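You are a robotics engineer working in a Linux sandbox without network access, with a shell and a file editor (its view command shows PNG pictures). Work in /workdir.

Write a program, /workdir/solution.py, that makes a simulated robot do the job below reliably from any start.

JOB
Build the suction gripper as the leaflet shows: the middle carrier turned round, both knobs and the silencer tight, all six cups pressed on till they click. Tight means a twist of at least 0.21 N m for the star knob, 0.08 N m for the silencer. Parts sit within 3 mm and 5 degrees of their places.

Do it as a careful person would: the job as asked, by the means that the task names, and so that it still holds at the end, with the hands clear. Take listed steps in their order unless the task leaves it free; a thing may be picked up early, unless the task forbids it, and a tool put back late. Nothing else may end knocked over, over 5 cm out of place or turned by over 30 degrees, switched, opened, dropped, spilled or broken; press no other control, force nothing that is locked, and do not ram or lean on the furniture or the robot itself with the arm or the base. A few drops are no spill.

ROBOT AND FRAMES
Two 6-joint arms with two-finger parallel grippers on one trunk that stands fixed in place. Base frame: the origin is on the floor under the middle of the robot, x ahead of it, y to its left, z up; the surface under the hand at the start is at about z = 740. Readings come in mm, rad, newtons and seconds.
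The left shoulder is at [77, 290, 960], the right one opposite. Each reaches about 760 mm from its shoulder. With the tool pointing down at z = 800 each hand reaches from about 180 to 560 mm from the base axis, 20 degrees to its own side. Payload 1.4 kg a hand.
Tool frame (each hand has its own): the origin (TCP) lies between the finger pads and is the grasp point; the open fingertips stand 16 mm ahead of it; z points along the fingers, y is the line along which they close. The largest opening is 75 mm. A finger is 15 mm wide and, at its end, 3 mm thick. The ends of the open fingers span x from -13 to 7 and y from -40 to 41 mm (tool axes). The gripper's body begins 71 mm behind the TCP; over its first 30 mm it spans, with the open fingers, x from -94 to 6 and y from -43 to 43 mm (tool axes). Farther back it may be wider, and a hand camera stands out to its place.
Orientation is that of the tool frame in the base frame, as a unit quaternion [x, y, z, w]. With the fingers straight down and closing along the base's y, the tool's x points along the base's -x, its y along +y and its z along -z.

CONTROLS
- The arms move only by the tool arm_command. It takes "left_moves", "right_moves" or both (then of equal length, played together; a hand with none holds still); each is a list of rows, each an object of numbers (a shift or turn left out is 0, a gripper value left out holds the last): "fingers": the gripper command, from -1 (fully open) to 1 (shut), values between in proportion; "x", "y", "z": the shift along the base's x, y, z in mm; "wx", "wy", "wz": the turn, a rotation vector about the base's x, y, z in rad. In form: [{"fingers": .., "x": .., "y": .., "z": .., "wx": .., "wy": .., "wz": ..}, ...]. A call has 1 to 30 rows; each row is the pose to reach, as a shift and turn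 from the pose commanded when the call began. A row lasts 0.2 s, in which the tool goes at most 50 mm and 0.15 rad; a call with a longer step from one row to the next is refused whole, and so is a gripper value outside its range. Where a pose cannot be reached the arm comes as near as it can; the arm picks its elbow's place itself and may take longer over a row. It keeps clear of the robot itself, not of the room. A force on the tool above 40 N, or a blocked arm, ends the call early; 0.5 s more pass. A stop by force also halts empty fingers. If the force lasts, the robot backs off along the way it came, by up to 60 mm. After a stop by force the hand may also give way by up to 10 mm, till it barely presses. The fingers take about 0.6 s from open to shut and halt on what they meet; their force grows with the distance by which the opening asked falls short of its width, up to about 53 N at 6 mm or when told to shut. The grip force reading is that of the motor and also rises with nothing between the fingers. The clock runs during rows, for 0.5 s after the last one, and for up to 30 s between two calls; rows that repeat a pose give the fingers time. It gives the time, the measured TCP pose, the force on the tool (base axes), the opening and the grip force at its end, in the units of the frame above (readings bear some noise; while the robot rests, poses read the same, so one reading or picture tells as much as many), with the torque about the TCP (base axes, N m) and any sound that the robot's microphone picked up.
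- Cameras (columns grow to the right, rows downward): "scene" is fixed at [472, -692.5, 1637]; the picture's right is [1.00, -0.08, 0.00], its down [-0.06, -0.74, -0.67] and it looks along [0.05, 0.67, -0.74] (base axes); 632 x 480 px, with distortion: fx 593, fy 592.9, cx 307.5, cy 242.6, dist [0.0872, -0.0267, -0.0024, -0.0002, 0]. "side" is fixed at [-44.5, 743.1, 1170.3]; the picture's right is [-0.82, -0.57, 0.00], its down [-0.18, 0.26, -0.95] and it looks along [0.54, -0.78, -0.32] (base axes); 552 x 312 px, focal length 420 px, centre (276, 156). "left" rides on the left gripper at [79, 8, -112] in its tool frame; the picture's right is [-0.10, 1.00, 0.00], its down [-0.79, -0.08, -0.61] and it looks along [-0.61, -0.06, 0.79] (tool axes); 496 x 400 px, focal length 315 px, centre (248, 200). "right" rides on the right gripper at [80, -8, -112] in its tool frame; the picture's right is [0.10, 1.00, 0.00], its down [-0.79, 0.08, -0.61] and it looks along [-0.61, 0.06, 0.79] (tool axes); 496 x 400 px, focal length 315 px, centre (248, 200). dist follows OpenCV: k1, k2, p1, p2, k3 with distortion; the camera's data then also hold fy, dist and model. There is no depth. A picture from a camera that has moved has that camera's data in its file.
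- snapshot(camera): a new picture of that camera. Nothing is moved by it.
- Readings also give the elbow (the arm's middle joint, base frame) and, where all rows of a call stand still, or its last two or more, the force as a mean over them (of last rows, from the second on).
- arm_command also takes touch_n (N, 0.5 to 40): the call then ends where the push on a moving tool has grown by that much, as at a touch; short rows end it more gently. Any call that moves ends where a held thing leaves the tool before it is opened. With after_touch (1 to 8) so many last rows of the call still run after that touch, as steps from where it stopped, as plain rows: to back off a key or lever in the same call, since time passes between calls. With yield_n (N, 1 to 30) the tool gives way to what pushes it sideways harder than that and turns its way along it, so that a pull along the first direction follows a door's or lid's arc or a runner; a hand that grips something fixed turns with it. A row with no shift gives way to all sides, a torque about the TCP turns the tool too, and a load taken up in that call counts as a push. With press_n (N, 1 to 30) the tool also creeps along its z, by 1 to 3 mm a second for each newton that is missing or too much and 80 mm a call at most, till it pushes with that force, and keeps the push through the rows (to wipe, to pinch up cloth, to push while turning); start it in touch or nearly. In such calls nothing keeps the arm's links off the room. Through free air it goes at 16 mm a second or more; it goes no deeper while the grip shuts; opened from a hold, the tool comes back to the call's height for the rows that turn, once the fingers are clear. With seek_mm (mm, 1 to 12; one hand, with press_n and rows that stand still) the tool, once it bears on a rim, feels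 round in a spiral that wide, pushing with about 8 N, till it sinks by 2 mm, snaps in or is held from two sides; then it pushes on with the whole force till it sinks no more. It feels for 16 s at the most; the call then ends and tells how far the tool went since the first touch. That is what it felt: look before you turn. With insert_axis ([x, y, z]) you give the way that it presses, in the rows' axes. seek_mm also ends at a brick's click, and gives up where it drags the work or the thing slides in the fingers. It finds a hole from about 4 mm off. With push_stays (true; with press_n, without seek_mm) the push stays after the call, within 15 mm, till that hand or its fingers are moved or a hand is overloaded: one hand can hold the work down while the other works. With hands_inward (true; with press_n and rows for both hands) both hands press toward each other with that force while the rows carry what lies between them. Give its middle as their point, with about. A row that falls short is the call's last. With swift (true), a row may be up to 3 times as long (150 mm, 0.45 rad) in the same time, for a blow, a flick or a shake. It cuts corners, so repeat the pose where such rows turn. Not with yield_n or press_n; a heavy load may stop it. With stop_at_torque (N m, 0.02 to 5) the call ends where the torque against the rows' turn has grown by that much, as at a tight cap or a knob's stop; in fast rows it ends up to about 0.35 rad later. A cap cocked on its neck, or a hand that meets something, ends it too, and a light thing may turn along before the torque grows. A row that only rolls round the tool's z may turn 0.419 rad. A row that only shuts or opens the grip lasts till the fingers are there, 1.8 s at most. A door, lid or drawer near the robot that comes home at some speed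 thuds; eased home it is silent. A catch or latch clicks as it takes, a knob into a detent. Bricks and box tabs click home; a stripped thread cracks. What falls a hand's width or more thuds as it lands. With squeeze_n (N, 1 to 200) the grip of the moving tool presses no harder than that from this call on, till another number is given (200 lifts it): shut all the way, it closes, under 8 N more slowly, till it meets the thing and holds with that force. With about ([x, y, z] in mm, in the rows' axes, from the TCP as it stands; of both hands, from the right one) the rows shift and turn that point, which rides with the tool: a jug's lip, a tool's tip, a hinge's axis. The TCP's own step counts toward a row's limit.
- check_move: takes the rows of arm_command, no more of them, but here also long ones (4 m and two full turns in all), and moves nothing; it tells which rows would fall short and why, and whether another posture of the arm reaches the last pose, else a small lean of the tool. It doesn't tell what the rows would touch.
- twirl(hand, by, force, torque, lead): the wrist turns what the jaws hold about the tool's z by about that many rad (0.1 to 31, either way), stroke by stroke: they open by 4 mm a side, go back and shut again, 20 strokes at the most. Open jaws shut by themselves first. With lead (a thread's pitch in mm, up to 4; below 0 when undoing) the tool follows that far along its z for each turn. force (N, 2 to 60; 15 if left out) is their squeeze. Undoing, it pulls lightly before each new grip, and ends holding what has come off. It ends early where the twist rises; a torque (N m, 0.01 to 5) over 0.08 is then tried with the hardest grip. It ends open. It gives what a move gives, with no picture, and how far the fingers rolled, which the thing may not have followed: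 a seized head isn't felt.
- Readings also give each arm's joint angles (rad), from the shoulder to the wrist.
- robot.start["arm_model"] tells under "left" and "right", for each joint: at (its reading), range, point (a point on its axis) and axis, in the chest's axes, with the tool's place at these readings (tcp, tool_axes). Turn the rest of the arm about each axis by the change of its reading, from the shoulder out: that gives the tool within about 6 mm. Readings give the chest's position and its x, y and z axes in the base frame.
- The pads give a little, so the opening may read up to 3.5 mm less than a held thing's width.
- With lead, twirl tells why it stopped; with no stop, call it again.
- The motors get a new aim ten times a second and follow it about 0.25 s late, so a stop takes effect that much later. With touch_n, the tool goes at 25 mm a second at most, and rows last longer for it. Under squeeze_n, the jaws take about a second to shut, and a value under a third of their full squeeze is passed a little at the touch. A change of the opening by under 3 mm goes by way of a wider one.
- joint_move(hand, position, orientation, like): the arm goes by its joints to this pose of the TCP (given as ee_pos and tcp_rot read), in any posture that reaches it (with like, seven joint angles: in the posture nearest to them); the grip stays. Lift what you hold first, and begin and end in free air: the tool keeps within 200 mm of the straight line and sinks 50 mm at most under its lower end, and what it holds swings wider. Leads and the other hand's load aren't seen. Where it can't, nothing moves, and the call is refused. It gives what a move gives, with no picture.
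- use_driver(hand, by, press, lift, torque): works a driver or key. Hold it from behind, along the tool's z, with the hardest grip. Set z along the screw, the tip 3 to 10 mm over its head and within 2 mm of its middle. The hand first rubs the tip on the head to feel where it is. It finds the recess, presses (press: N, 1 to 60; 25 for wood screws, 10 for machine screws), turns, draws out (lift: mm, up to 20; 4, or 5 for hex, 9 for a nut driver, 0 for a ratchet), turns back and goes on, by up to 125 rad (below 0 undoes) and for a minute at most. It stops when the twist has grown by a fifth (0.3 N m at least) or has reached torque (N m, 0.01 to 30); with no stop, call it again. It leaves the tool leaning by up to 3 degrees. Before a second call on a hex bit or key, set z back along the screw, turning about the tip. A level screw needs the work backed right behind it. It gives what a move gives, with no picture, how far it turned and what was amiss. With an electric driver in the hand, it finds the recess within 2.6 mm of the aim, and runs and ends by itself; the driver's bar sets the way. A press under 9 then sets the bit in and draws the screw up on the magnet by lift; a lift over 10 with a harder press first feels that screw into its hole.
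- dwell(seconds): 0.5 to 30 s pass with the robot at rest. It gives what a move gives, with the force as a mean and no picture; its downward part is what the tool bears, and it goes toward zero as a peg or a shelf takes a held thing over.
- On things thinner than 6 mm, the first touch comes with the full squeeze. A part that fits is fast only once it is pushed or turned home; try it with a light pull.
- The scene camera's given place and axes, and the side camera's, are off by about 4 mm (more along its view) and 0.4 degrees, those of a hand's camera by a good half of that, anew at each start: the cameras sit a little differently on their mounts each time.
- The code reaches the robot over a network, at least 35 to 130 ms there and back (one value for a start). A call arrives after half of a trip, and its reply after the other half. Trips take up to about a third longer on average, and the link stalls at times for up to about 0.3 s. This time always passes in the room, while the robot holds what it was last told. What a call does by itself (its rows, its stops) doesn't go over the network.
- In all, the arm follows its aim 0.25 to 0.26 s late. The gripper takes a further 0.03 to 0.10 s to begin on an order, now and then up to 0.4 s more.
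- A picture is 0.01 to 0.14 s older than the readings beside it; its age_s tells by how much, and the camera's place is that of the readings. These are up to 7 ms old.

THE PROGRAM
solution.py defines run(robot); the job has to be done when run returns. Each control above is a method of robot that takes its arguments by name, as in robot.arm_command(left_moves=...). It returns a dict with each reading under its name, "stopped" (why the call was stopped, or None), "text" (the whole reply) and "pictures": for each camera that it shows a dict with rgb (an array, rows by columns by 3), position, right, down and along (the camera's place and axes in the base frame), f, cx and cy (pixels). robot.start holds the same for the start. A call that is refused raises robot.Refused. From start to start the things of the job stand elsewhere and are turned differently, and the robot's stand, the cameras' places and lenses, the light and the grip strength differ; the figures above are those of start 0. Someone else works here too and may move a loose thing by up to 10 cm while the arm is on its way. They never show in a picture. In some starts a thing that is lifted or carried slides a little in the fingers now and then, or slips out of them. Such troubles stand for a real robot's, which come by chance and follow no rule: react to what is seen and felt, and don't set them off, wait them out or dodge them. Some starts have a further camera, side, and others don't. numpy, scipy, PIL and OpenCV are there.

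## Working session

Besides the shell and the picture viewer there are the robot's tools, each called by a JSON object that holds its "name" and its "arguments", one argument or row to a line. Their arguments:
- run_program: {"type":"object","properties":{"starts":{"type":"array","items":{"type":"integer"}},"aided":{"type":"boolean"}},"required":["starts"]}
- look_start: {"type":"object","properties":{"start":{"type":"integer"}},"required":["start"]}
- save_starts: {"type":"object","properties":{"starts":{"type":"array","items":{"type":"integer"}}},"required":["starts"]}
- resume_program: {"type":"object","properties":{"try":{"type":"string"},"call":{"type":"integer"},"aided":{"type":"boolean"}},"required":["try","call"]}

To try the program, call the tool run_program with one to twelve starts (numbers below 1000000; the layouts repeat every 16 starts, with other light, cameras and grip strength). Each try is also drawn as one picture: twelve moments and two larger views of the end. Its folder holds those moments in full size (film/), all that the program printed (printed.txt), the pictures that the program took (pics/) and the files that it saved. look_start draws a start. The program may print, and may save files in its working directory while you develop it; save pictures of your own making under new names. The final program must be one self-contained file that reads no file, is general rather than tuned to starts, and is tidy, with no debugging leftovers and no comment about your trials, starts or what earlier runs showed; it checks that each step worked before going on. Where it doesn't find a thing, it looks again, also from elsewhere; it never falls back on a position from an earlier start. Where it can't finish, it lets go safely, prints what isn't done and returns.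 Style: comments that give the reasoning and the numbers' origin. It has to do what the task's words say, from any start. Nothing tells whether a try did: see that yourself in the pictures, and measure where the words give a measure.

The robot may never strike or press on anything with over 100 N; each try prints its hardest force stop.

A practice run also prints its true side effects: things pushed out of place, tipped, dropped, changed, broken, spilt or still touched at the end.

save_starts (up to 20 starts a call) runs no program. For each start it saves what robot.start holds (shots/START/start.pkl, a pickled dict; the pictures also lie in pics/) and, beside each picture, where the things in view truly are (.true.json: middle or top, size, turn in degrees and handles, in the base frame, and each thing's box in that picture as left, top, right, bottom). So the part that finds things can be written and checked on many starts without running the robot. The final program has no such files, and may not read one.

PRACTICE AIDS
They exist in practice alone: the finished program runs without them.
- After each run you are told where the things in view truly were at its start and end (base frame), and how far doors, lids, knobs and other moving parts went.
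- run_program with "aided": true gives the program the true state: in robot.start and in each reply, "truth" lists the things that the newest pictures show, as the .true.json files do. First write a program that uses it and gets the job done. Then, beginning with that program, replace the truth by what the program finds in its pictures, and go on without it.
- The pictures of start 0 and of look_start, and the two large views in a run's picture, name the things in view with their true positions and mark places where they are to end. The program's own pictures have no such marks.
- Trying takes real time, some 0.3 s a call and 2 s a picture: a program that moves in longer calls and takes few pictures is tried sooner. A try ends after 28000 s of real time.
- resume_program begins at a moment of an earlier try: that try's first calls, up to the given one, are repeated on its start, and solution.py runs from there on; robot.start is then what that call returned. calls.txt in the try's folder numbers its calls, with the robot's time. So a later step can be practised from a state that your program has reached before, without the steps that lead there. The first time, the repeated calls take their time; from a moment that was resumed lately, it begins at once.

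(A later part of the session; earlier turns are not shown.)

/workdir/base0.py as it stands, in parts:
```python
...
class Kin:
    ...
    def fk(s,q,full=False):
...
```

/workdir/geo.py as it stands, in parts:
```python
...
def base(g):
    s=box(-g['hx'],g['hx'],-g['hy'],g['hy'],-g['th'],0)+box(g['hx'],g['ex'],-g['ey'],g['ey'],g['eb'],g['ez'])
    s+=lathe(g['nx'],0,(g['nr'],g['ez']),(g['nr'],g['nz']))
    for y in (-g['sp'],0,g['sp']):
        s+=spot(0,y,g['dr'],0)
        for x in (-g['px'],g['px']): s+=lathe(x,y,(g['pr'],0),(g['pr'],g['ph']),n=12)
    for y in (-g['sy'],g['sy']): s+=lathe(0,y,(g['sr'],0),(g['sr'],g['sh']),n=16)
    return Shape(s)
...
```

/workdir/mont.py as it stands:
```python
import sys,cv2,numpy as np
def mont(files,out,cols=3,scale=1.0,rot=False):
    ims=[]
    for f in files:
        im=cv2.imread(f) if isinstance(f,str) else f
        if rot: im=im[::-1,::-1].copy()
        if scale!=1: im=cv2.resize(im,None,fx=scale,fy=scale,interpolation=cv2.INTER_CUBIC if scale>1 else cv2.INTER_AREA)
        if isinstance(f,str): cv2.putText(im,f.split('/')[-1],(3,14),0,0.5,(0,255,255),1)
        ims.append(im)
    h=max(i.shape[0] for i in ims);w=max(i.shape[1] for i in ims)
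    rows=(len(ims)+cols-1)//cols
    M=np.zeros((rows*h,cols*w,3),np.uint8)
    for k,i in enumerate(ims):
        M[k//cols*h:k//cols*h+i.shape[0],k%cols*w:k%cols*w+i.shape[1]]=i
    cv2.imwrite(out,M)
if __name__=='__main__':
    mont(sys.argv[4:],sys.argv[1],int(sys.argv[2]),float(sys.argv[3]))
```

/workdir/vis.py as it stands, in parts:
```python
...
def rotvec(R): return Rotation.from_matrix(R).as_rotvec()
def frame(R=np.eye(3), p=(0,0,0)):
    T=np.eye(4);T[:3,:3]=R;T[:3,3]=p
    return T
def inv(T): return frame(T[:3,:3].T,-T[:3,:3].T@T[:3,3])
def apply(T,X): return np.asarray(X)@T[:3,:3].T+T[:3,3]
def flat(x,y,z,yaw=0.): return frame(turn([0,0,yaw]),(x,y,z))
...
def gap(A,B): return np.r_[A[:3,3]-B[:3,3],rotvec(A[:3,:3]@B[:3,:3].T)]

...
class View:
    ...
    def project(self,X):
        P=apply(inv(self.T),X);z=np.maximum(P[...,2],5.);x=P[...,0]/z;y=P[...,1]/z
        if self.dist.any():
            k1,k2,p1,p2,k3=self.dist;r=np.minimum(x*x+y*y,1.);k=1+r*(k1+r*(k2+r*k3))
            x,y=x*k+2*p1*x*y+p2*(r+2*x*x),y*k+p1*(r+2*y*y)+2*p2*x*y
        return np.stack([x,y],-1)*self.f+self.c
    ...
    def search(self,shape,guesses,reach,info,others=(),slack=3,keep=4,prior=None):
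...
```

```bash
cd /workdir; cat > k6.py <<'E'
from geo import *
from base0 import Kin
import pickle
np.set_printoptions(precision=2,suppress=True,linewidth=220)
D,_,_=pickle.load(open('k1.pkl','rb'))
D=[d for d in D if np.abs(d['qc']-d['q']).max()<.03];print(len(D))
Ks={(st,h):Kin(pickle.load(open(f'shots/{st}/start.pkl','rb')),h) for st in range(3) for h in('left','right')}
# separate regression: position error and rotation error, each on the joint Jacobian + constant
allr=[]
for key,K in Ks.items():
    DD=[d for d in D if (d['st'],d['h'])==key]
    T0=DD[0]['T0'];B=flat(*T0[:2,3],803,rotvec(T0[:3,:3])[2])
    E=np.array([gap(B@d['C']@inv(d['M']),d['tool']) for d in DD])
    J=np.array([K.fk(d['q'],True)[2] for d in DD]);R=np.array([d['tool'][:3,:3] for d in DD]);n=len(DD);I=np.tile(np.eye(3),(n,1,1))
    def reg(A,y,sig,s):
        A=A.reshape(-1,A.shape[-1]);y=y.ravel();w=np.ones(len(y))
        for _ in range(5):
            x=np.linalg.solve(A.T@(A*w[:,None])/s**2+np.diag(1/np.array(sig,float)**2),A.T@(w*y)/s**2);r=y-A@x;w=1/(1+(r/(3*s))**2)
        return x,r.reshape(-1,3)
    print(key)
    x,r=reg(np.concatenate([J[:,3:],R],2),E[:,3:]*1000,[100]*6+[4]*3,3);print(' rot J',x,r.std(0))
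    x2,r2=reg(np.concatenate([I,R],2),E[:,3:]*1000,[100]*3+[100]*3,3);print(' rot I',x2,r2.std(0))
    x3,r3=reg(np.concatenate([J[:,:3]/1000,I,R],2),E[:,:3],[100]*6+[100]*3+[1]*3,.7);print(' pos J',x3,r3.std(0))
    for d,a,b in zip(DD,r,r3): allr.append((key,d,a,b))
pickle.dump(allr,open('k6.pkl','wb'))
for key,d,a,b in sorted([r for r in allr if r[0]==(2,'left')],key=lambda r:r[1]['q'][5]): print(d['q'],((d['qc']-d['q'])*1000).round(),d['tau'][1:],a.round(1),b.round(1),round(d['g'],2))
E
time python3 k6.py
```

```text
240
(0, 'left')
 rot J [18.01 37.42 37.42 37.42 25.25  5.57 -2.13  0.95 -0.01] [4.19 6.03 2.82]
 rot I [70.67 79.23 13.55 -0.88  7.59 19.43] [5.39 9.15 2.82]
 pos J [  3.22  21.11 -36.29 140.35  32.9   -1.23  24.38  -3.13  -2.06  -1.01   0.     0.69] [1.42 1.36 1.82]
(0, 'right')
 rot J [-10.67 -19.06 -19.06 -19.06  -0.4   -2.84  -1.43   0.23  -0.  ] [2.4  5.64 2.15]
 rot I [ 28.42 -48.44   4.16   0.24  -0.71  12.35] [2.46 7.27 2.09]
 pos J [  7.54  18.17 -23.73 -16.99  14.63   2.29  -7.62   0.03   3.98  -1.18   0.01  -0.24] [1.01 0.91 0.91]
(1, 'left')
 rot J [  7.68 -13.91 -13.91 -13.91   0.59  17.23  -0.49  -0.39  -0.03] [2.52 5.18 2.57]
 rot I [-19.84 -35.28 -14.39  -0.83  -1.98 -24.47] [2.57 5.92 2.73]
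 pos J [  7.72   7.68  -6.07 -28.9   -0.87  17.07  -5.2   -7.44   6.13  -0.26  -0.04   1.56] [0.97 1.03 0.68]
(1, 'right')
 rot J [-14.6   22.72  22.72  22.72 -11.15   4.11  -3.76   0.96   0.01] [2.09 5.77 3.88]
 rot I [-31.38  57.68  -1.83  -5.91   4.56  14.39] [5.34 6.23 3.82]
 pos J [ -5.49  -2.81   1.83  57.81 -18.66  13.25  15.42 -14.72  -4.61   0.38   0.03   1.21] [0.8  0.94 0.84]
(2, 'left')
 rot J [  0.34   8.3    8.3    8.3  -27.37   3.8   -0.63   4.07  -0.01] [2.86 5.37 2.67]
 rot I [-8.76 33.54 -5.54  0.96  5.61 -0.78] [3.96 5.71 3.75]
 pos J [-12.29   3.41  10.1   31.16 -40.2   -5.89  18.     6.21   6.99  -0.47   0.01   1.61] [0.91 0.82 0.9 ]
(2, 'right')
 rot J [20.24 -1.64 -1.64 -1.64 41.08 85.14 -3.15 -0.64  0.14] [2.56 5.14 2.67]
 rot I [-30.66 -26.62  18.81  -0.77  -0.7   97.04] [3.03 5.03 4.19]
 pos J [ 9.06  3.39  1.72  5.53 21.88 76.57 10.39  3.31  3.64 -1.    0.17  1.27] [0.79 0.98 1.01]
[ 0.62  0.98  0.63  1.32  1.52 -1.73] [ 5.  2. -3.  1. -8. -4.] [13.01  5.79  0.58 -0.07  0.02] [ 4.1 19.9  1.7] [1.9 0.3 0.1] 0.81
[ 0.57  0.59  1.37  0.87  1.44 -1.47] [  3.  18. -25.  17. -11.  -8.] [10.81  6.    0.73 -0.02  0.03] [4.  2.5 3.4] [0.5 0.9 2.5] 0.9
[ 0.53  0.56  1.43  0.86  1.49 -1.36] [ -2.  10. -11.   8. -10.  -6.] [10.53  5.91  0.67 -0.05  0.03] [ 2.2  1.  -2.2] [-0.9 -1.7  2.5] 0.87
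[ 0.69  0.92  0.76  1.26  1.58 -1.16] [  5.  14. -10.   8.  -9.  -5.] [12.69  5.78  0.5  -0.1   0.02] [ 1.8 -2.9  5.3] [-0.1  1.3  1.6] 0.93
[ 0.75  0.53  1.56  0.67  1.82 -0.88] [  4. -19.   7.  -7.   9.   4.] [10.29  5.88  0.77 -0.23  0.05] [-0.9 -1.  -1.4] [-0.7 -0.1 -0.8] 0.92
[ 0.78  0.61  1.34  0.81  1.71 -0.88] [ 5. 13. -9.  8. -8. -2.] [11.    6.03  0.77 -0.16  0.04] [ 0.3 -6.2  5.2] [-1.   0.8 -0.4] 0.84
[ 0.41  0.56  1.49  0.69  1.32 -0.71] [ -4. -19.  10.  -7.  -9.  -5.] [10.59  6.01  0.83  0.09  0.01] [ 4.2 -1.5 -0.9] [-1.  -1.3  1.6] 0.77
[ 0.58  1.09  0.53  1.38  1.51 -0.43] [ -3.  10. -10.   7.  -9.  -5.] [13.24  5.57  0.35 -0.01  0.  ] [ 1.8 -2.7  0.2] [-1.1 -1.   0.6] 0.81
[ 0.46  0.73  1.15  0.99  1.48 -0.34] [  3.  13. -11.  -0.  -6.  -5.] [11.69  5.88  0.57  0.03  0.  ] [-2.7 -9.5  3.7] [-0.1  0.5  0.3] 0.88
[ 0.58  0.67  1.31  0.9   1.67 -0.26] [  4. -19.   7.  -6.  12.  10.] [11.18  5.8   0.55 -0.09  0.02] [-4.4 -0.7 -2.8] [ 0.2 -0.9 -1.2] 0.89
[ 0.61  0.81  0.95  1.19  1.53 -0.25] [ -4.  23. -27.  19. -10.  10.] [12.01  5.75  0.44 -0.    0.  ] [-1.5 -8.6 -1.7] [-0.9 -1.5 -1.1] 0.91
[ 0.6   0.84  1.    0.95  1.51 -0.18] [ -4. -14.  -7.   3. -10.   7.] [12.51  6.03  0.71  0.02  0.  ] [  0.2 -10.   -3.7] [-1.4 -0.5 -1.2] 0.9
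[ 0.6   0.62  1.32  0.88  1.65 -0.13] [ -2.  11. -13.   8.  -7.  13.] [10.96  5.94  0.66 -0.06  0.01] [ 1.4 -1.  -3.2] [-0.4 -1.4  0. ] 0.89
[ 0.56  0.99  0.58  1.36  1.57 -0.03] [  5.  11.  -3.   6.  -4. -10.] [12.88  5.61  0.43 -0.    0.  ] [ -1.3 -10.    5.5] [-0.2  0.8 -1. ] 0.91
[0.68 0.53 1.54 0.59 1.62 0.11] [  4.  14. -18.  16.   7.  -8.] [10.47  6.07  0.92 -0.02 -0.  ] [-2.3  2.8 -2.6] [1.3 1.3 0.6] 0.75
[0.52 0.71 1.19 0.91 1.63 0.15] [-0.  1. -6.  2.  5. -4.] [11.62  5.99  0.68 -0.02  0.  ] [-2.1  0.6  1.4] [-0.3 -0.   0. ] 0.9
[0.52 0.71 1.18 0.96 1.63 0.16] [ 1. -0. -4.  6.  3.  2.] [11.53  5.89  0.59 -0.02  0.  ] [-2.2  0.5  0.5] [ 0.4  0.2 -0.3] 0.9
[0.51 0.69 1.19 0.9  1.63 0.16] [ -3.  14. -13.   8.   4.   2.] [11.56  6.01  0.7  -0.02 -0.  ] [-1.5 -2.8 -3.1] [-0.9 -1.7  0.3] 0.91
[0.52 0.71 1.17 0.91 1.63 0.16] [ 2.  1. -7.  2.  2.  2.] [11.66  6.03  0.72 -0.02 -0.  ] [-1.4 -2.1  1.3] [-0.2  0.5  0. ] 0.9
[0.52 0.71 1.19 0.9  1.63 0.16] [  2.  19. -11.   8.   2.   2.] [11.63  5.98  0.68 -0.02 -0.  ] [-2.7 -2.3  1.8] [0.5 0.6 1.2] 0.9
[0.52 0.71 1.24 0.91 1.63 0.16] [1. 0. 4. 4. 3. 2.] [11.51  5.87  0.6  -0.02  0.  ] [-1.8  1.5  0.9] [1.  0.2 0.1] 0.89
[0.52 0.71 1.18 0.89 1.63 0.16] [ 3.  1. -5. -5.  4.  1.] [11.65  6.01  0.71 -0.02 -0.  ] [ 1.5 -1.6 -0.8] [-0.5 -0.  -0.1] 0.92
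[0.52 0.71 1.19 0.91 1.62 0.16] [ 1.  1. -7.  2. -7.  1.] [11.62  5.98  0.68 -0.01 -0.  ] [ 1.2 -1.3 -0.1] [-0.1 -0.2  0.1] 0.9
[0.52 0.67 1.18 0.91 1.63 0.16] [  4. -25.  -2.   1.   2.   1.] [11.47  6.06  0.75 -0.02 -0.  ] [-0.9 -1.7  1.2] [-0.4  0.9 -0.9] 0.91
[0.58 0.69 1.19 0.9  1.63 0.16] [  4.  14. -11.   8.   4.   0.] [11.56  6.01  0.71 -0.02 -0.  ] [0.8 1.2 3. ] [0.8 1.1 0. ] 0.89
[0.52 0.71 1.19 0.9  1.68 0.17] [-0.  2. -7. 10.  9. -0.] [11.63  6.    0.7  -0.05  0.  ] [-3.4 -1.1 -1.1] [-0.2 -0.4  0.1] 0.9
[0.52 0.71 1.18 0.9  1.62 0.21] [ 1.  0. -4.  5.  8. 11.] [11.63  6.    0.69 -0.01 -0.  ] [-1.  -0.1 -2.1] [-0.4 -0.3 -0.1] 0.91
[0.61 0.98 0.7  1.28 1.61 0.22] [-1. 13. -6.  8.  8.  8.] [12.89  5.67  0.39 -0.    0.  ] [-2.6  0.7  0.3] [ 0.2 -0.4 -0.7] 0.92
[0.65 0.5  1.52 0.73 1.73 0.23] [  3. -16.   5.   8. -12.  -5.] [10.13  5.96  0.76 -0.07  0.01] [1.3 6.2 1.1] [1.5 1.  0.1] 0.79
[0.58 0.65 1.22 1.02 1.61 0.23] [  4.  15. -16.  14.  11.  -5.] [11.1   5.83  0.52 -0.   -0.  ] [-3.4  2.9  2.2] [1.3 0.2 0.1] 0.9
[0.64 0.92 0.83 1.18 1.62 0.3 ] [ 5. 13. -7.  7. 13. -3.] [12.67  5.76  0.45  0.   -0.  ] [-1.   4.6  3.7] [ 1.   0.4 -0.4] 0.92
[0.54 0.77 1.07 1.14 1.55 0.35] [ -1. -23.  12.   3. -12. -11.] [11.72  5.71  0.39  0.05 -0.01] [0.4 1.4 1.6] [ 1.1 -0.  -1. ] 0.9
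[0.64 0.57 1.5  0.7  1.75 0.4 ] [  4. -19.   7.  -7.  15.  10.] [10.55  5.88  0.73 -0.07  0.  ] [-1.6  8.8 -3.9] [ 1.4  1.  -0.1] 0.76
[0.66 0.51 1.57 0.64 1.8  0.45] [  6. -16.   6.  -5.  12.  13.] [10.21  5.96  0.83 -0.09  0.  ] [-0.   9.  -3.8] [1.3 1.  0.1] 0.76
[0.72 0.77 0.99 1.13 1.72 0.55] [  3.  16. -14.   9.  -4.   7.] [11.92  5.85  0.53 -0.04 -0.  ] [3.6 4.9 2.4] [ 1.5  0.7 -0.4] 0.83
[0.51 0.61 1.37 0.8  1.52 0.73] [ -3. -16.   2.  -2. -10.   5.] [10.99  5.99  0.74  0.1  -0.03] [ 3.8  4.1 -2.8] [ 0.1 -0.5 -0.2] 0.81
[0.49 0.88 0.95 1.09 1.64 0.79] [ -3. -19.   4.  -1.   6.   6.] [12.51  5.84  0.52  0.03 -0.01] [-2.8  0.  -3.6] [-0.8 -0.6 -0.8] 0.9
[0.48 0.56 1.55 0.65 1.45 0.96] [ -3. -21.  15. -13.  -9.  11.] [10.46  5.86  0.78  0.16 -0.04] [ 4.9  2.9 -1.8] [ 0.2 -0.   0.4] 0.81
[0.41 0.44 1.69 0.6  1.37 1.14] [ -3. -15.   3.  -0. -12.  -7.] [ 9.63  5.89  0.85  0.21 -0.05] [ 4.4  0.2 -0.5] [-0.3 -0.5  0.4] 0.9
[0.61 0.44 1.71 0.52 1.56 1.27] [  4. -16.   3.  -2.  13.   9.] [ 9.67  6.    0.98  0.1  -0.05] [8.5 2.9 3.1] [ 0.2 -0.1  0.6] 0.76
[0.52 0.69 1.25 0.95 1.61 1.43] [ -2. -17.   6.  -5.  -7.  11.] [11.4   5.89  0.61  0.08 -0.03] [ 4.5 -7.9 -2.5] [-1.3 -0.8 -1. ] 0.9
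[0.46 0.78 1.12 1.01 1.57 1.76] [-5. 11.  7. -2.  6.  6.] [12.03  5.91  0.61  0.1  -0.02] [-3.1  0.1 -2.5] [-1.7 -1.1  2.1] 0.84
real	0m1.495s
user	0m1.370s
sys	0m0.112s
```

```bash
cd /workdir; cat > s1.py <<'E'
from geo import *
import pickle,time
np.set_printoptions(precision=1,suppress=True,linewidth=220)
B=base(G)
for st in range(16):
    s=pickle.load(open(f'shots/{st}/start.pkl','rb'));v=View(s['pictures']['scene']);t=time.time()
    gs=[flat(503,20,803,np.radians(a)) for a in range(-8,9,4)]
    info=np.diag(1/np.array([50,50,2,.01,.01,.2])**2)
    T,H,g,n=v.search(B,gs,50,info)
    print(st,T[:3,3],np.degrees(rotvec(T[:3,:3])),round(g,2),n,'cam',v.T[:3,3],list(s['pictures']),s['left_ee_pos'],s['right_ee_pos'],s['chest position'],round(time.time()-t,1))
E
python3 s1.py; ls runs/004_start0/film | head -40
```

```text
0 [503.1  28.4 805.9] [ 0.3 -0.2 -0. ] 0.89 329 cam [ 472.  -692.5 1637. ] ['scene', 'right', 'left', 'side'] [313.8, 115.4, 1002.9] [247.0, -481.5, 998.5] [-0.2, -0.1, 959.9] 0.8
1 [502.1  18.4 801.9] [-0.5  0.3 -0.3] 0.81 375 cam [ 296.9  235.7 1793.8] ['scene', 'right', 'left', 'side'] [255.2, 93.0, 1000.8] [300.7, -144.6, 1001.4] [0.1, 0.1, 960.2] 0.9
2 [509.3  34.1 802.7] [-0.7 -0.4 -0. ] 0.66 278 cam [ 291.5  232.8 1791.9] ['scene', 'right', 'left', 'side'] [302.6, 143.4, 1000.7] [299.3, -146.1, 1001.0] [0.2, -0.2, 960.0] 0.7
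3 [497.   31.7 808.5] [-0.1 -0.7 -0.2] 0.72 268 cam [ 200.3   70.8 1832.2] ['scene', 'right', 'left', 'side'] [260.9, 92.6, 1000.7] [240.4, -485.1, 1000.4] [0.0, -0.1, 960.1] 0.6
4 [499.4  16.9 804.4] [-0.6 -0.1 -0.3] 0.55 201 cam [   4.   336.6 2070.8] ['scene', 'right', 'left', 'side'] [256.8, 90.8, 1001.3] [296.9, -150.5, 1023.1] [0.1, 0.2, 960.0] 0.6
5 [505.6  21.3 805.8] [ 0.4 -0.3 -0.1] 0.92 271 cam [ 458.1 -110.1 1875.3] ['scene', 'right', 'left', 'side'] [247.9, 111.6, 1027.1] [250.3, -474.7, 999.3] [-0.1, -0.1, 959.8] 0.6
6 [507.6  23.  810.4] [ 1.  -0.2  0.1] 0.84 317 cam [ 533.8 -290.1 1733.4] ['scene', 'right', 'left', 'side'] [265.4, 74.2, 1001.0] [307.8, -142.0, 1005.3] [-0.1, 0.1, 959.9] 0.7
7 [494.4  27.3 808.2] [-0.1  0.1 -0.2] 0.96 306 cam [ 459.9   58.3 1827.6] ['scene', 'right', 'left', 'side'] [257.4, 89.8, 1025.5] [302.2, -154.4, 1004.6] [0.0, -0.1, 960.1] 0.9
8 [501.6  41.  803. ] [-0.5 -0.5  0.1] 0.31 125 cam [ 186.9  217.5 1739.8] ['scene', 'right', 'left', 'side'] [312.2, 116.9, 1001.3] [305.8, -138.1, 1000.9] [-0.1, -0.1, 960.0] 0.7
9 [498.4  31.3 803.8] [ 0.3 -0.3  0.2] 0.73 246 cam [ 220.4   56.9 1883.8] ['scene', 'right', 'left', 'side'] [306.5, 143.7, 1001.0] [255.4, -475.5, 999.0] [-0.0, -0.1, 960.1] 0.6
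10 [500.7  20.6 805.4] [-0.4  0.2  0.5] 0.8 353 cam [ 643.7   57.4 1831.6] ['scene', 'right', 'left', 'side'] [267.9, 63.3, 1001.5] [288.1, -169.4, 1000.8] [-0.1, -0.1, 959.9] 0.6
11 [504.6  29.9 803.2] [0.6 0.1 0.1] 0.79 358 cam [ 689.3 -152.9 1773.5] ['scene', 'right', 'left', 'side'] [311.8, 124.2, 1000.8] [291.2, -161.9, 1000.4] [0.0, 0.1, 960.0] 0.7
12 [505.4  35.2 807.8] [ 0.5 -0.3  0.5] 0.7 242 cam [ 175.  -360.4 2180.8] ['scene', 'right', 'left', 'side'] [264.4, 66.8, 1001.4] [248.8, -477.0, 998.8] [-0.1, -0.1, 959.9] 0.6
13 [505.   33.1 810.5] [ 0.9 -0.5 -0.5] 0.8 325 cam [ 213.2 -112.9 1843.5] ['scene', 'right', 'left', 'side'] [258.0, 84.6, 1002.9] [252.1, -478.2, 1003.9] [0.0, -0.1, 960.0] 0.7
14 [491.7  21.9 798.3] [-0.8  0.2 -0.4] 0.83 348 cam [ 249.4  218.2 1816.4] ['scene', 'right', 'left', 'side'] [275.0, 446.4, 1000.4] [284.2, -175.0, 1000.8] [0.1, 0.0, 960.1] 0.7
15 [497.2  38.8 805.7] [ 0.5 -0.1  0.1] 0.79 277 cam [ 244.7  -35.2 1880.1] ['scene', 'right', 'left', 'side'] [256.2, 95.5, 1001.2] [247.2, -472.2, 1032.6] [0.1, -0.1, 959.9] 0.6
00_0s.png
01_23s.png
02_42s.png
03_67s.png
04_88s.png
05_112s.png
06_132s.png
07_163s.png
08_193s.png
09_247s.png
10_291s.png
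11_350s.png
```

View /workdir/runs/004_start0/film.png

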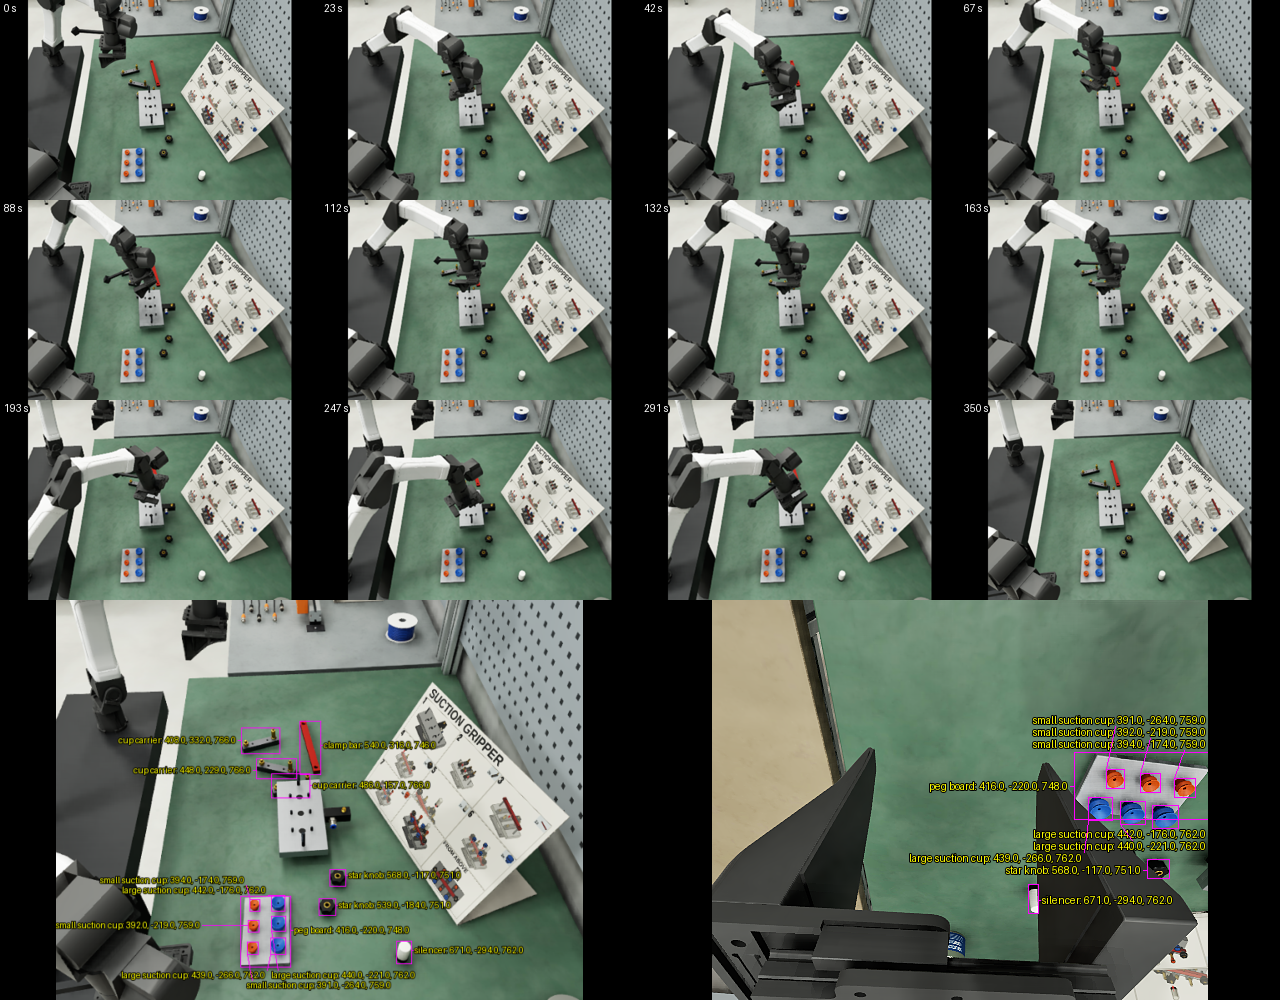

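```bash
cd /workdir; mkdir -p src; cat > src/a_kin.py <<'E'
def rot(axis, angle):
    c, s = np.cos(angle), np.sin(angle)
    i, j = (axis + 1) % 3, (axis + 2) % 3
    R = np.eye(3)
    R[i, i], R[i, j], R[j, i], R[j, j] = c, -s, s, c
    return R
DOWN = np.diag([-1., 1., -1.])
def hand(az=0., lean=0.):
    return rot(2, az) @ rot(1, -lean) @ DOWN
class Linkage:
    def __init__(self, start, name):
        model = start['arm_model'][name]
        used = [0, 1, 3, 4, 5, 6]
        point = np.array(model['point'])[used] + start['chest position']
        axis = np.array(model['axis'])[used]
        tool = frame(Rotation.from_matrix(np.array(model['tool_axes']).T).as_matrix(), np.add(model['tcp'], start['chest position']))
        wrist = point[4] + axis[4] * ((point[5] - point[4]) @ axis[4])
        self.foot = np.r_[point[0, :2], point[1, 2]]
        self.out = np.linalg.norm(point[1] - self.foot)
        self.upper, self.fore, self.drop = np.linalg.norm(np.diff(np.vstack([point[1:4], wrist]), axis=0), axis=1)
        self.wrist = apply(inv(tool), wrist)
        self.q0 = q = self.ik(tool)
        sense = np.sign((self.jacobian(q)[3:].T * axis).sum(1))
        self.limits = np.sort(q[:, None] + sense[:, None] * (np.array(model['range']) - np.array(model['at'])[:, None])[used], axis=1)
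    def fk(self, q):
        pitch = np.cumsum(q[1:4])
        length = np.array([self.upper, self.fore, -self.drop])
        R = rot(2, q[0]) @ rot(1, pitch[2]) @ rot(0, q[4]) @ rot(2, q[5]) @ DOWN
        wrist = self.foot + rot(2, q[0]) @ [self.out + length @ np.sin(pitch), 0, length @ np.cos(pitch)]
        return frame(R, wrist - R @ self.wrist)
    def ik(self, T):
        x, y, z = apply(T, self.wrist) - self.foot
        swing = np.arctan2(y, x)
        R = rot(2, -swing) @ T[:3, :3] @ DOWN
        pitch, side, roll = np.arctan2(R[0, 2], R[2, 2]), -np.arcsin(R[1, 2]), np.arctan2(R[1, 0], R[1, 1])
        r, h = np.hypot(x, y) - self.out + self.drop * np.sin(pitch), z + self.drop * np.cos(pitch)
        c = (r * r + h * h - self.upper ** 2 - self.fore ** 2) / (2 * self.upper * self.fore)
        elbow = np.arccos(np.clip(c, -1, 1))
        shoulder = np.arctan2(r, h) - np.arctan2(self.fore * np.sin(elbow), self.upper + self.fore * np.cos(elbow))
        return np.array([swing, shoulder, elbow, pitch - shoulder - elbow, side, roll])
    def jacobian(self, q):
        T = self.fk(q)
        return np.array([gap(self.fk(q + d), T) for d in np.eye(6) * 1e-5]).T * 1e5
E
cat > t9.py <<'E'
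from vis import *
exec(open('src/a_kin.py').read())
from base0 import Kin
import pickle
np.set_printoptions(precision=3,suppress=True,linewidth=200)
for st in (0,3):
 s=pickle.load(open(f'shots/{st}/start.pkl','rb'))
 for h in('left','right'):
  L=Linkage(s,h);K=Kin(s,h);print(L.foot,L.out,L.upper,L.fore,L.drop,L.wrist,L.q0,K.q0);print(L.limits.T)
  for q in ([.5,.7,1.2,.9,1.6,.2],[.1,1,.7,1.2,1.2,1.5]):
    p,R=K.fk(np.array(q));a=L.ik(frame(R,p));print(a,a-L.q0,q-K.q0,gap(L.fk(a),frame(R,p)))
E
python3 t9.py
```

```text
[ 59.8 299.9 959.9] 19.981241202688086 264.00111742187755 252.24103551959976 73.97842653657243 [ -43.936   -0.    -166.322] [-0.549  0.28   1.17  -1.479 -0.012  0.544] [0.549 0.28  1.41  1.422 1.559 0.544]
[[-3.019 -1.536 -0.205 -4.437 -1.536 -2.059]
 [ 2.583  2.059  2.814 -1.366  1.536  2.06 ]]
[-0.5    0.7    0.96  -2.001  0.029  0.2  ] [ 0.049  0.42  -0.21  -0.522  0.041 -0.344] [-0.049  0.42  -0.21  -0.522  0.041 -0.344] [ 0. -0.  0. -0. -0.  0.]
[-0.1    1.     0.46  -1.702 -0.371  1.5  ] [ 0.449  0.719 -0.71  -0.222 -0.359  0.956] [-0.449  0.72  -0.71  -0.222 -0.359  0.956] [ 0. -0. -0.  0. -0. -0.]
[  59.8 -300.1  959.9] 19.961963831246656 264.01128763747954 252.29952437529488 73.97814188681014 [ -43.979   -0.001 -166.35 ] [-0.657  0.078  1.431 -1.516 -0.017  0.648] [-0.657  0.079  1.671  1.385  1.588 -0.648]
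[[-2.583 -1.536 -0.205 -4.437 -1.536 -2.059]
 [ 3.019  2.059  2.814 -1.366  1.536  2.06 ]]
[ 0.5    0.7    0.96  -2.001 -0.029 -0.2  ] [ 1.157  0.621 -0.471 -0.485 -0.012 -0.848] [ 1.157  0.621 -0.471 -0.485  0.012  0.848] [-0. -0.  0. -0.  0. -0.]
[ 0.1    1.     0.46  -1.701  0.371 -1.5  ] [ 0.757  0.921 -0.971 -0.185  0.388 -2.148] [ 0.757  0.921 -0.971 -0.185 -0.388  2.148] [-0.  0.  0.  0. -0.  0.]
[ 60.  299.9 960.1] 20.000999975001253 264.0421557251796 252.2231155148156 74.07494848600074 [ -44.007   -0.049 -166.223] [-0.709  0.177  1.306 -1.496  0.012  0.71 ] [0.709 0.177 1.547 1.406 1.582 0.709]
[[-3.019 -1.536 -0.205 -4.437 -1.536 -2.059]
 [ 2.583  2.06   2.814 -1.366  1.536  2.06 ]]
[-0.5    0.7    0.96  -2.001  0.029  0.2  ] [ 0.209  0.523 -0.347 -0.506  0.018 -0.509] [-0.209  0.523 -0.347 -0.506  0.018 -0.509] [ 0.  0. -0.  0. -0. -0.]
[-0.1    1.     0.46  -1.702 -0.371  1.5  ] [ 0.609  0.822 -0.846 -0.206 -0.382  0.791] [-0.609  0.823 -0.847 -0.206 -0.382  0.791] [ 0.  0.  0.  0. -0.  0.]
[  60.  -300.1  960.1] 19.975234666956997 263.9934468883649 252.2857308687909 73.94421760618575 [ -43.932   -0.019 -166.377] [-0.683  0.061  1.442 -1.516 -0.013  0.674] [-0.683  0.061  1.681  1.385  1.584 -0.674]
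[[-2.583 -1.536 -0.205 -4.437 -1.536 -2.06 ]
 [ 3.019  2.059  2.814 -1.366  1.536  2.059]]
[ 0.5    0.7    0.96  -2.002 -0.029 -0.2  ] [ 1.183  0.639 -0.481 -0.485 -0.016 -0.874] [ 1.183  0.639 -0.481 -0.485  0.016  0.874] [ 0.  0.  0.  0. -0.  0.]
[ 0.1    1.     0.46  -1.702  0.371 -1.5  ] [ 0.783  0.939 -0.981 -0.185  0.384 -2.174] [ 0.783  0.939 -0.981 -0.185 -0.384  2.174] [ 0.  0.  0. -0.  0. -0.]
```

```bash
cd /workdir; cat > s2.py <<'E'
from geo import *
from mont import mont
import pickle,json,glob
ims=[]
for st in range(16):
    s=pickle.load(open(f'shots/{st}/start.pkl','rb'));v=View(s['pictures']['scene'])
    x,y=np.meshgrid(np.arange(800,280,-2.),np.arange(480,-480,-2.),indexing='ij')
    uv=v.project(np.stack([x,y,x*0+745],-1)).astype(np.float32)
    im=cv2.remap(v.rgb,uv,None,cv2.INTER_CUBIC)[:,:,::-1].copy();cv2.putText(im,str(st),(3,14),0,.5,(0,255,255));ims.append(im)
mont(ims,'v/a.png',4)
print(open(glob.glob('shots/0/*scene*true.json')[0]).read()[:900] if glob.glob('shots/0/*scene*true.json') else os.listdir('shots/0'))
E
python3 s2.py; ls shots/0 shots/0/*/
```

```text
['start.pkl', 'pics']
shots/0:
pics
start.pkl

shots/0/pics/:
000_left.json
000_left.png
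000_left.true.json
000_right.json
000_right.png
000_right.true.json
000_scene.json
000_scene.png
000_scene.true.json
000_side.json
000_side.png
000_side.true.json
```

View /workdir/v/a.png

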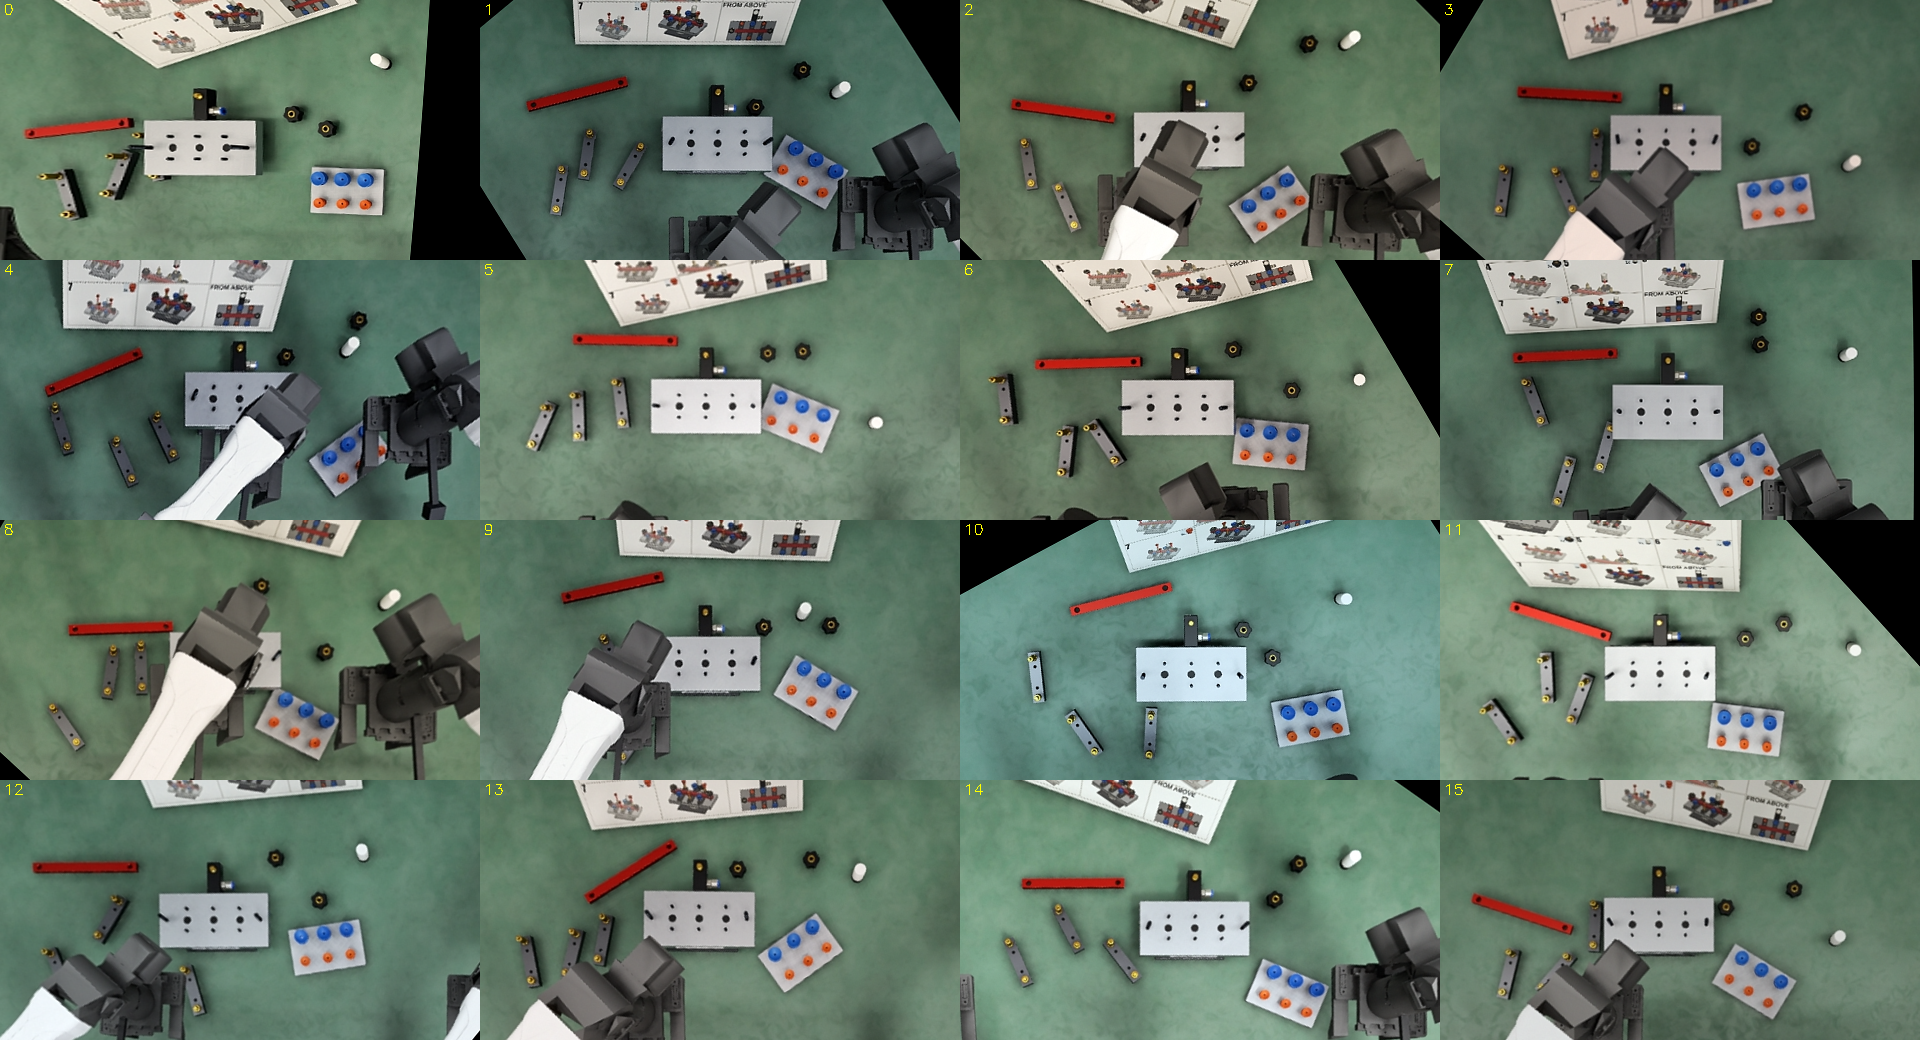

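```bash
cd /workdir; cat > src/x_arm.py <<'E'
import pickle,time
np.set_printoptions(precision=1,suppress=True,linewidth=200)
LOG=[]
rad=np.radians
class Arm:
    def __init__(self, robot, name):
        self.robot,self.name=robot,name
        self.links=Linkage(robot.start,name);self.zero=np.zeros(6);self.shift=np.zeros(3)
        self.read(robot.start);self.aim=self.q.copy()
    def read(self,o):
        self.last=o
        self.q=self.links.ik(frame(Rotation.from_quat(o[self.name+'_tcp_rot']).as_matrix(),o[self.name+'_ee_pos']))
        self.width=o[self.name+'_gripper_width']
    def pose(self,q=None):
        T=self.links.fk((self.q if q is None else q)+self.zero);T[:3,3]+=self.shift
        return T
    def joints(self,T):
        return self.links.ik(frame(T[:3,:3],T[:3,3]-self.shift))-self.zero
    def fits(self,q):
        return all(a[2]>.25 and (a>self.links.limits[:,0]+.04).all() and (a<self.links.limits[:,1]-.04).all() for a in (q,q+self.zero))
    def send(self,aims,fingers=None,tag='',**kw):
        T0=self.links.fk(self.aim);rows=[dict(zip(('x','y','z','wx','wy','wz'),map(float,gap(self.links.fk(q),T0)))) for q in aims]
        if fingers is not None:
            for r in rows: r['fingers']=fingers
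        o=self.robot.arm_command(**{self.name+'_moves':rows},**kw);self.read(o);self.aim=np.array(aims[-1])
        if 'measured one' in o['text']: self.aim=self.q.copy()
        extra=[l for l in o['text'].split('\n') if not l.startswith(('left_','right_','chest','clock')) and 'allow a turn' not in l]
        LOG.append(dict(kind='move',hand=self.name,aim=self.aim.copy(),q=self.q.copy(),o=o,tag=tag,extra=extra,kw=kw))
        if o['stopped']: print(tag,o['stopped'],extra)
        return o
    def goq(self,q,fingers=None,step=35,hold=2,**kw):
        assert self.fits(q),q
        for n in range(1,100):
            s=np.linspace(0,1,n+1);s=.5*s+.25*(1-np.cos(np.pi*s))
            qs=self.aim+s[:,None]*(q-self.aim);P=[self.links.fk(a) for a in qs]
            d=np.array([gap(a,b) for a,b in zip(P,P[1:])])
            if np.linalg.norm(d[:,:3],axis=1).max()<step and np.linalg.norm(d[:,3:],axis=1).max()<.14: break
        qs=list(qs[1:])+[q]*hold
        for i in range(0,len(qs),30): o=self.send(qs[i:i+30],fingers,**kw)
        return o
    def go(self,p,R,**kw): return self.goq(self.joints(frame(R,p)),**kw)
    def snap(self,cam=None,tag=''):
        cam=cam or self.name;o=self.robot.snapshot(camera=cam)
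        LOG.append(dict(kind='snap',hand=self.name,cam=cam,pic=o['pictures'][cam],o=self.last,truth=o.get('truth'),q=self.q.copy(),aim=self.aim.copy(),tag=tag))
        return o['pictures'][cam]
E
cat > body.py <<'E'
def run(robot):
    try: go(robot)
    finally: pickle.dump(LOG,open('log.pkl','wb'))
def go(robot):
    L=Arm(robot,'left');R=Arm(robot,'right');rng=np.random.default_rng(1)
    R.go([250,-450,980],hand());L.go([250,450,980],hand());L.snap('scene','scene');L.snap(tag='mount');R.snap(tag='mount')
    # gripper shape
    R.go([330,-250,900],hand(rad(60),rad(30)));R.go([350,-170,900],hand(rad(95),rad(55)))
    for az in (-120,-90,-45,0,45,75):
        L.go([340,60,850],hand(rad(az)),fingers=-1 if az%90 else .4);R.snap(tag='shape%d'%az);LOG[-1]['other']=L.q.copy()
    L.go([250,450,980],hand());R.go([330,-250,900],hand(rad(60),rad(30)))
    # pedestal
    R.go([400,-170,830],hand(rad(60),rad(45)));R.snap(tag='ped')
    R.go([390,0,860],hand(rad(10),rad(45)));R.snap(tag='ped')
    R.go([380,-200,900],hand(rad(10),rad(20)))
    for p,az,ln in (((550,-150,810),10,25),((550,-150,810),-30,30),((545,-185,790),30,25),((570,-120,790),0,35),((650,-290,815),0,38),((640,-290,810),20,40),((600,-290,860),0,25)):
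        R.go(p,hand(rad(az),rad(ln)));R.snap(tag='small')
    R.go([250,-450,980],hand())
    # fine moves
    L.go([400,250,930],hand(0,rad(10)),fingers=1)
    for p,az,ln in (((503,50,880),0,25),((480,110,880),-20,12)):
        L.go(np.add(p,[0,0,40]),hand(rad(az),rad(ln)));L.snap(tag='base')
        for k in range(20):
            L.go(np.add(p,[0,0,38-2*k]),hand(rad(az),rad(ln)),hold=0,tag='down')
        L.snap(tag='base');a0=L.aim.copy()
        for k in range(25):
            a=L.aim.copy();a[3:5]+=rng.normal(0,.008,2);a[3:5]=np.clip(a[3:5],a0[3:5]-.03,a0[3:5]+.03);L.send([a],tag='wrist')
        L.snap(tag='base')
        for k in range(8):
            a=a0+rng.normal(0,.01,6)
            L.send([a+np.array([.008,.03,.025,.025,.02,.02])*(-1)**i*(1-i/10) for i in range(10) for _ in range(1+k%2)]+[a],tag='dither%d'%(k%2))
    # stiffness
    for p,az,ln in (((500,52,850),-29,25),((468,105,850),-25,10),((535,5,850),-32,36)):
        L.go(np.add(p,[0,0,40]),hand(rad(az),rad(ln)))
        for z in list(range(835,785,-4))+list(range(791,840,8)):
            o=L.go([p[0],p[1],z],hand(rad(az),rad(ln)),hold=5,tag='press%d'%ln)
            if o['stopped']: break
        L.go(np.add(p,[0,0,40]),hand(rad(az),rad(ln)))
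    L.go([250,450,980],hand())
E
cat vis.py src/a_kin.py src/x_arm.py body.py > solution.py; python3 - <<'E'
exec(open('/workdir/solution.py').read())
s=pickle.load(open('/workdir/shots/0/start.pkl','rb'))
class Rb:
    start=s
    def arm_command(self,**k): return s
    def snapshot(self,camera): return s
go(Rb());print(len(LOG))
E
```

```text
223
```

{"name": "run_program", "arguments": {
  "starts": [0],
  "aided": true
}}

```text
start 0: the program crashed; ended at 104 s after 92 calls; force stops 0; side effects: none; picture: runs/005_start0/film.png
truly, at the start (base frame, mm): cup carrier middle [486.0, 157.0, 766.0], turned 10.0 degrees; cup carrier middle [448.0, 229.0, 766.0], turned -22.0 degrees; cup carrier middle [408.0, 332.0, 766.0], turned 17.0 degrees; clamp bar middle [540.0, 316.0, 746.0], turned -83.0 degrees; large suction cup middle [442.0, -176.0, 762.0], turned -92.0 degrees; small suction cup middle [394.0, -174.0, 759.0], turned -92.0 degrees; large suction cup middle [440.0, -221.0, 762.0], turned -92.0 degrees; small suction cup middle [392.0, -219.0, 759.0], turned -92.0 degrees; large suction cup middle [439.0, -266.0, 762.0], turned -92.0 degrees; small suction cup middle [391.0, -264.0, 759.0], turned -92.0 degrees; star knob middle [539.0, -184.0, 751.0], turned -99.0 degrees; star knob middle [568.0, -117.0, 751.0], turned -106.0 degrees; silencer middle [671.0, -294.0, 762.0], turned -81.0 degrees; peg board middle [416.0, -220.0, 748.0], turned -92.0 degrees
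truly, at the end (base frame, mm): cup carrier middle [486.0, 157.0, 766.0], turned 10.0 degrees; cup carrier middle [448.0, 229.0, 766.0], turned -22.0 degrees; cup carrier middle [408.0, 332.0, 766.0], turned 17.0 degrees; clamp bar middle [540.0, 316.0, 746.0], turned -83.0 degrees; large suction cup middle [442.0, -176.0, 762.0], turned -92.0 degrees; small suction cup middle [394.0, -174.0, 759.0], turned -92.0 degrees; large suction cup middle [440.0, -221.0, 762.0], turned -92.0 degrees; small suction cup middle [392.0, -219.0, 759.0], turned -92.0 degrees; large suction cup middle [439.0, -266.0, 762.0], turned -92.0 degrees; small suction cup middle [391.0, -264.0, 759.0], turned -92.0 degrees; star knob middle [539.0, -184.0, 751.0], turned -99.0 degrees; star knob middle [568.0, -117.0, 751.0], turned -106.0 degrees; silencer middle [671.0, -294.0, 762.0], turned -81.0 degrees; gripper leaflet middle [817.0, -8.0, 873.0], turned -72.0 degrees; peg board middle [416.0, -220.0, 748.0], turned -92.0 degrees
Traceback (most recent call last):
  File "solution.py", line 257, in run
    try: go(robot)
         ~~^^^^^^^
  File "solution.py", line 286, in go
    L.send([a+np.array([.008,.03,.025,.025,.02,.02])*(-1)**i*(1-i/10) for i in range(10) for _ in range(1+k%2)]+[a],tag='dither%d'%(k%2))
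    ~~~~~~^^^^^^^^^^^^^^^^^^^^^^^^^^^^^^^^^^^^^^^^^^^^^^^^^^^^^^^^^^^^^^^^^^^^^^^^^^^^^^^^^^^^^^^^^^^^^^^^^^^^^^^^^^^^^^^^^^^^^^^^^^^^^^^
  File "solution.py", line 235, in send
    o=self.robot.arm_command(**{self.name+'_moves':rows},**kw);self.read(o);self.aim=np.array(aims[-1])
Refused: row 2 steps farther than a row can; nothing moved
```

```bash
cd /workdir; sed -i 's/np.array(\[.008,.03,.025,.025,.02,.02\])/np.array([.008,.03,-.025,.025,.02,.02])/' body.py; cat > body2.py <<'E'
import re
s=open('body.py').read()
a=s.index('    # gripper shape');b=s.index('    # fine moves')
open('body.py','w').write(s[:a]+s[b:])
E
python3 body2.py; cat vis.py src/a_kin.py src/x_arm.py body.py > solution.py; python3 - <<'E'
import pickle,numpy as np
from mont import mont
L=pickle.load(open('runs/005_start0/log.pkl','rb'))
mont([l['pic']['rgb'][:,:,::-1] for l in L if l['kind']=='snap' and l['tag'].startswith(('shape','ped'))],'v/a.png',4,1,rot=True)
mont([l['pic']['rgb'][:,:,::-1] for l in L if l['kind']=='snap' and l['tag'].startswith(('small'))],'v/b.png',4,1,rot=True)
E
```

```text
(no output)
```

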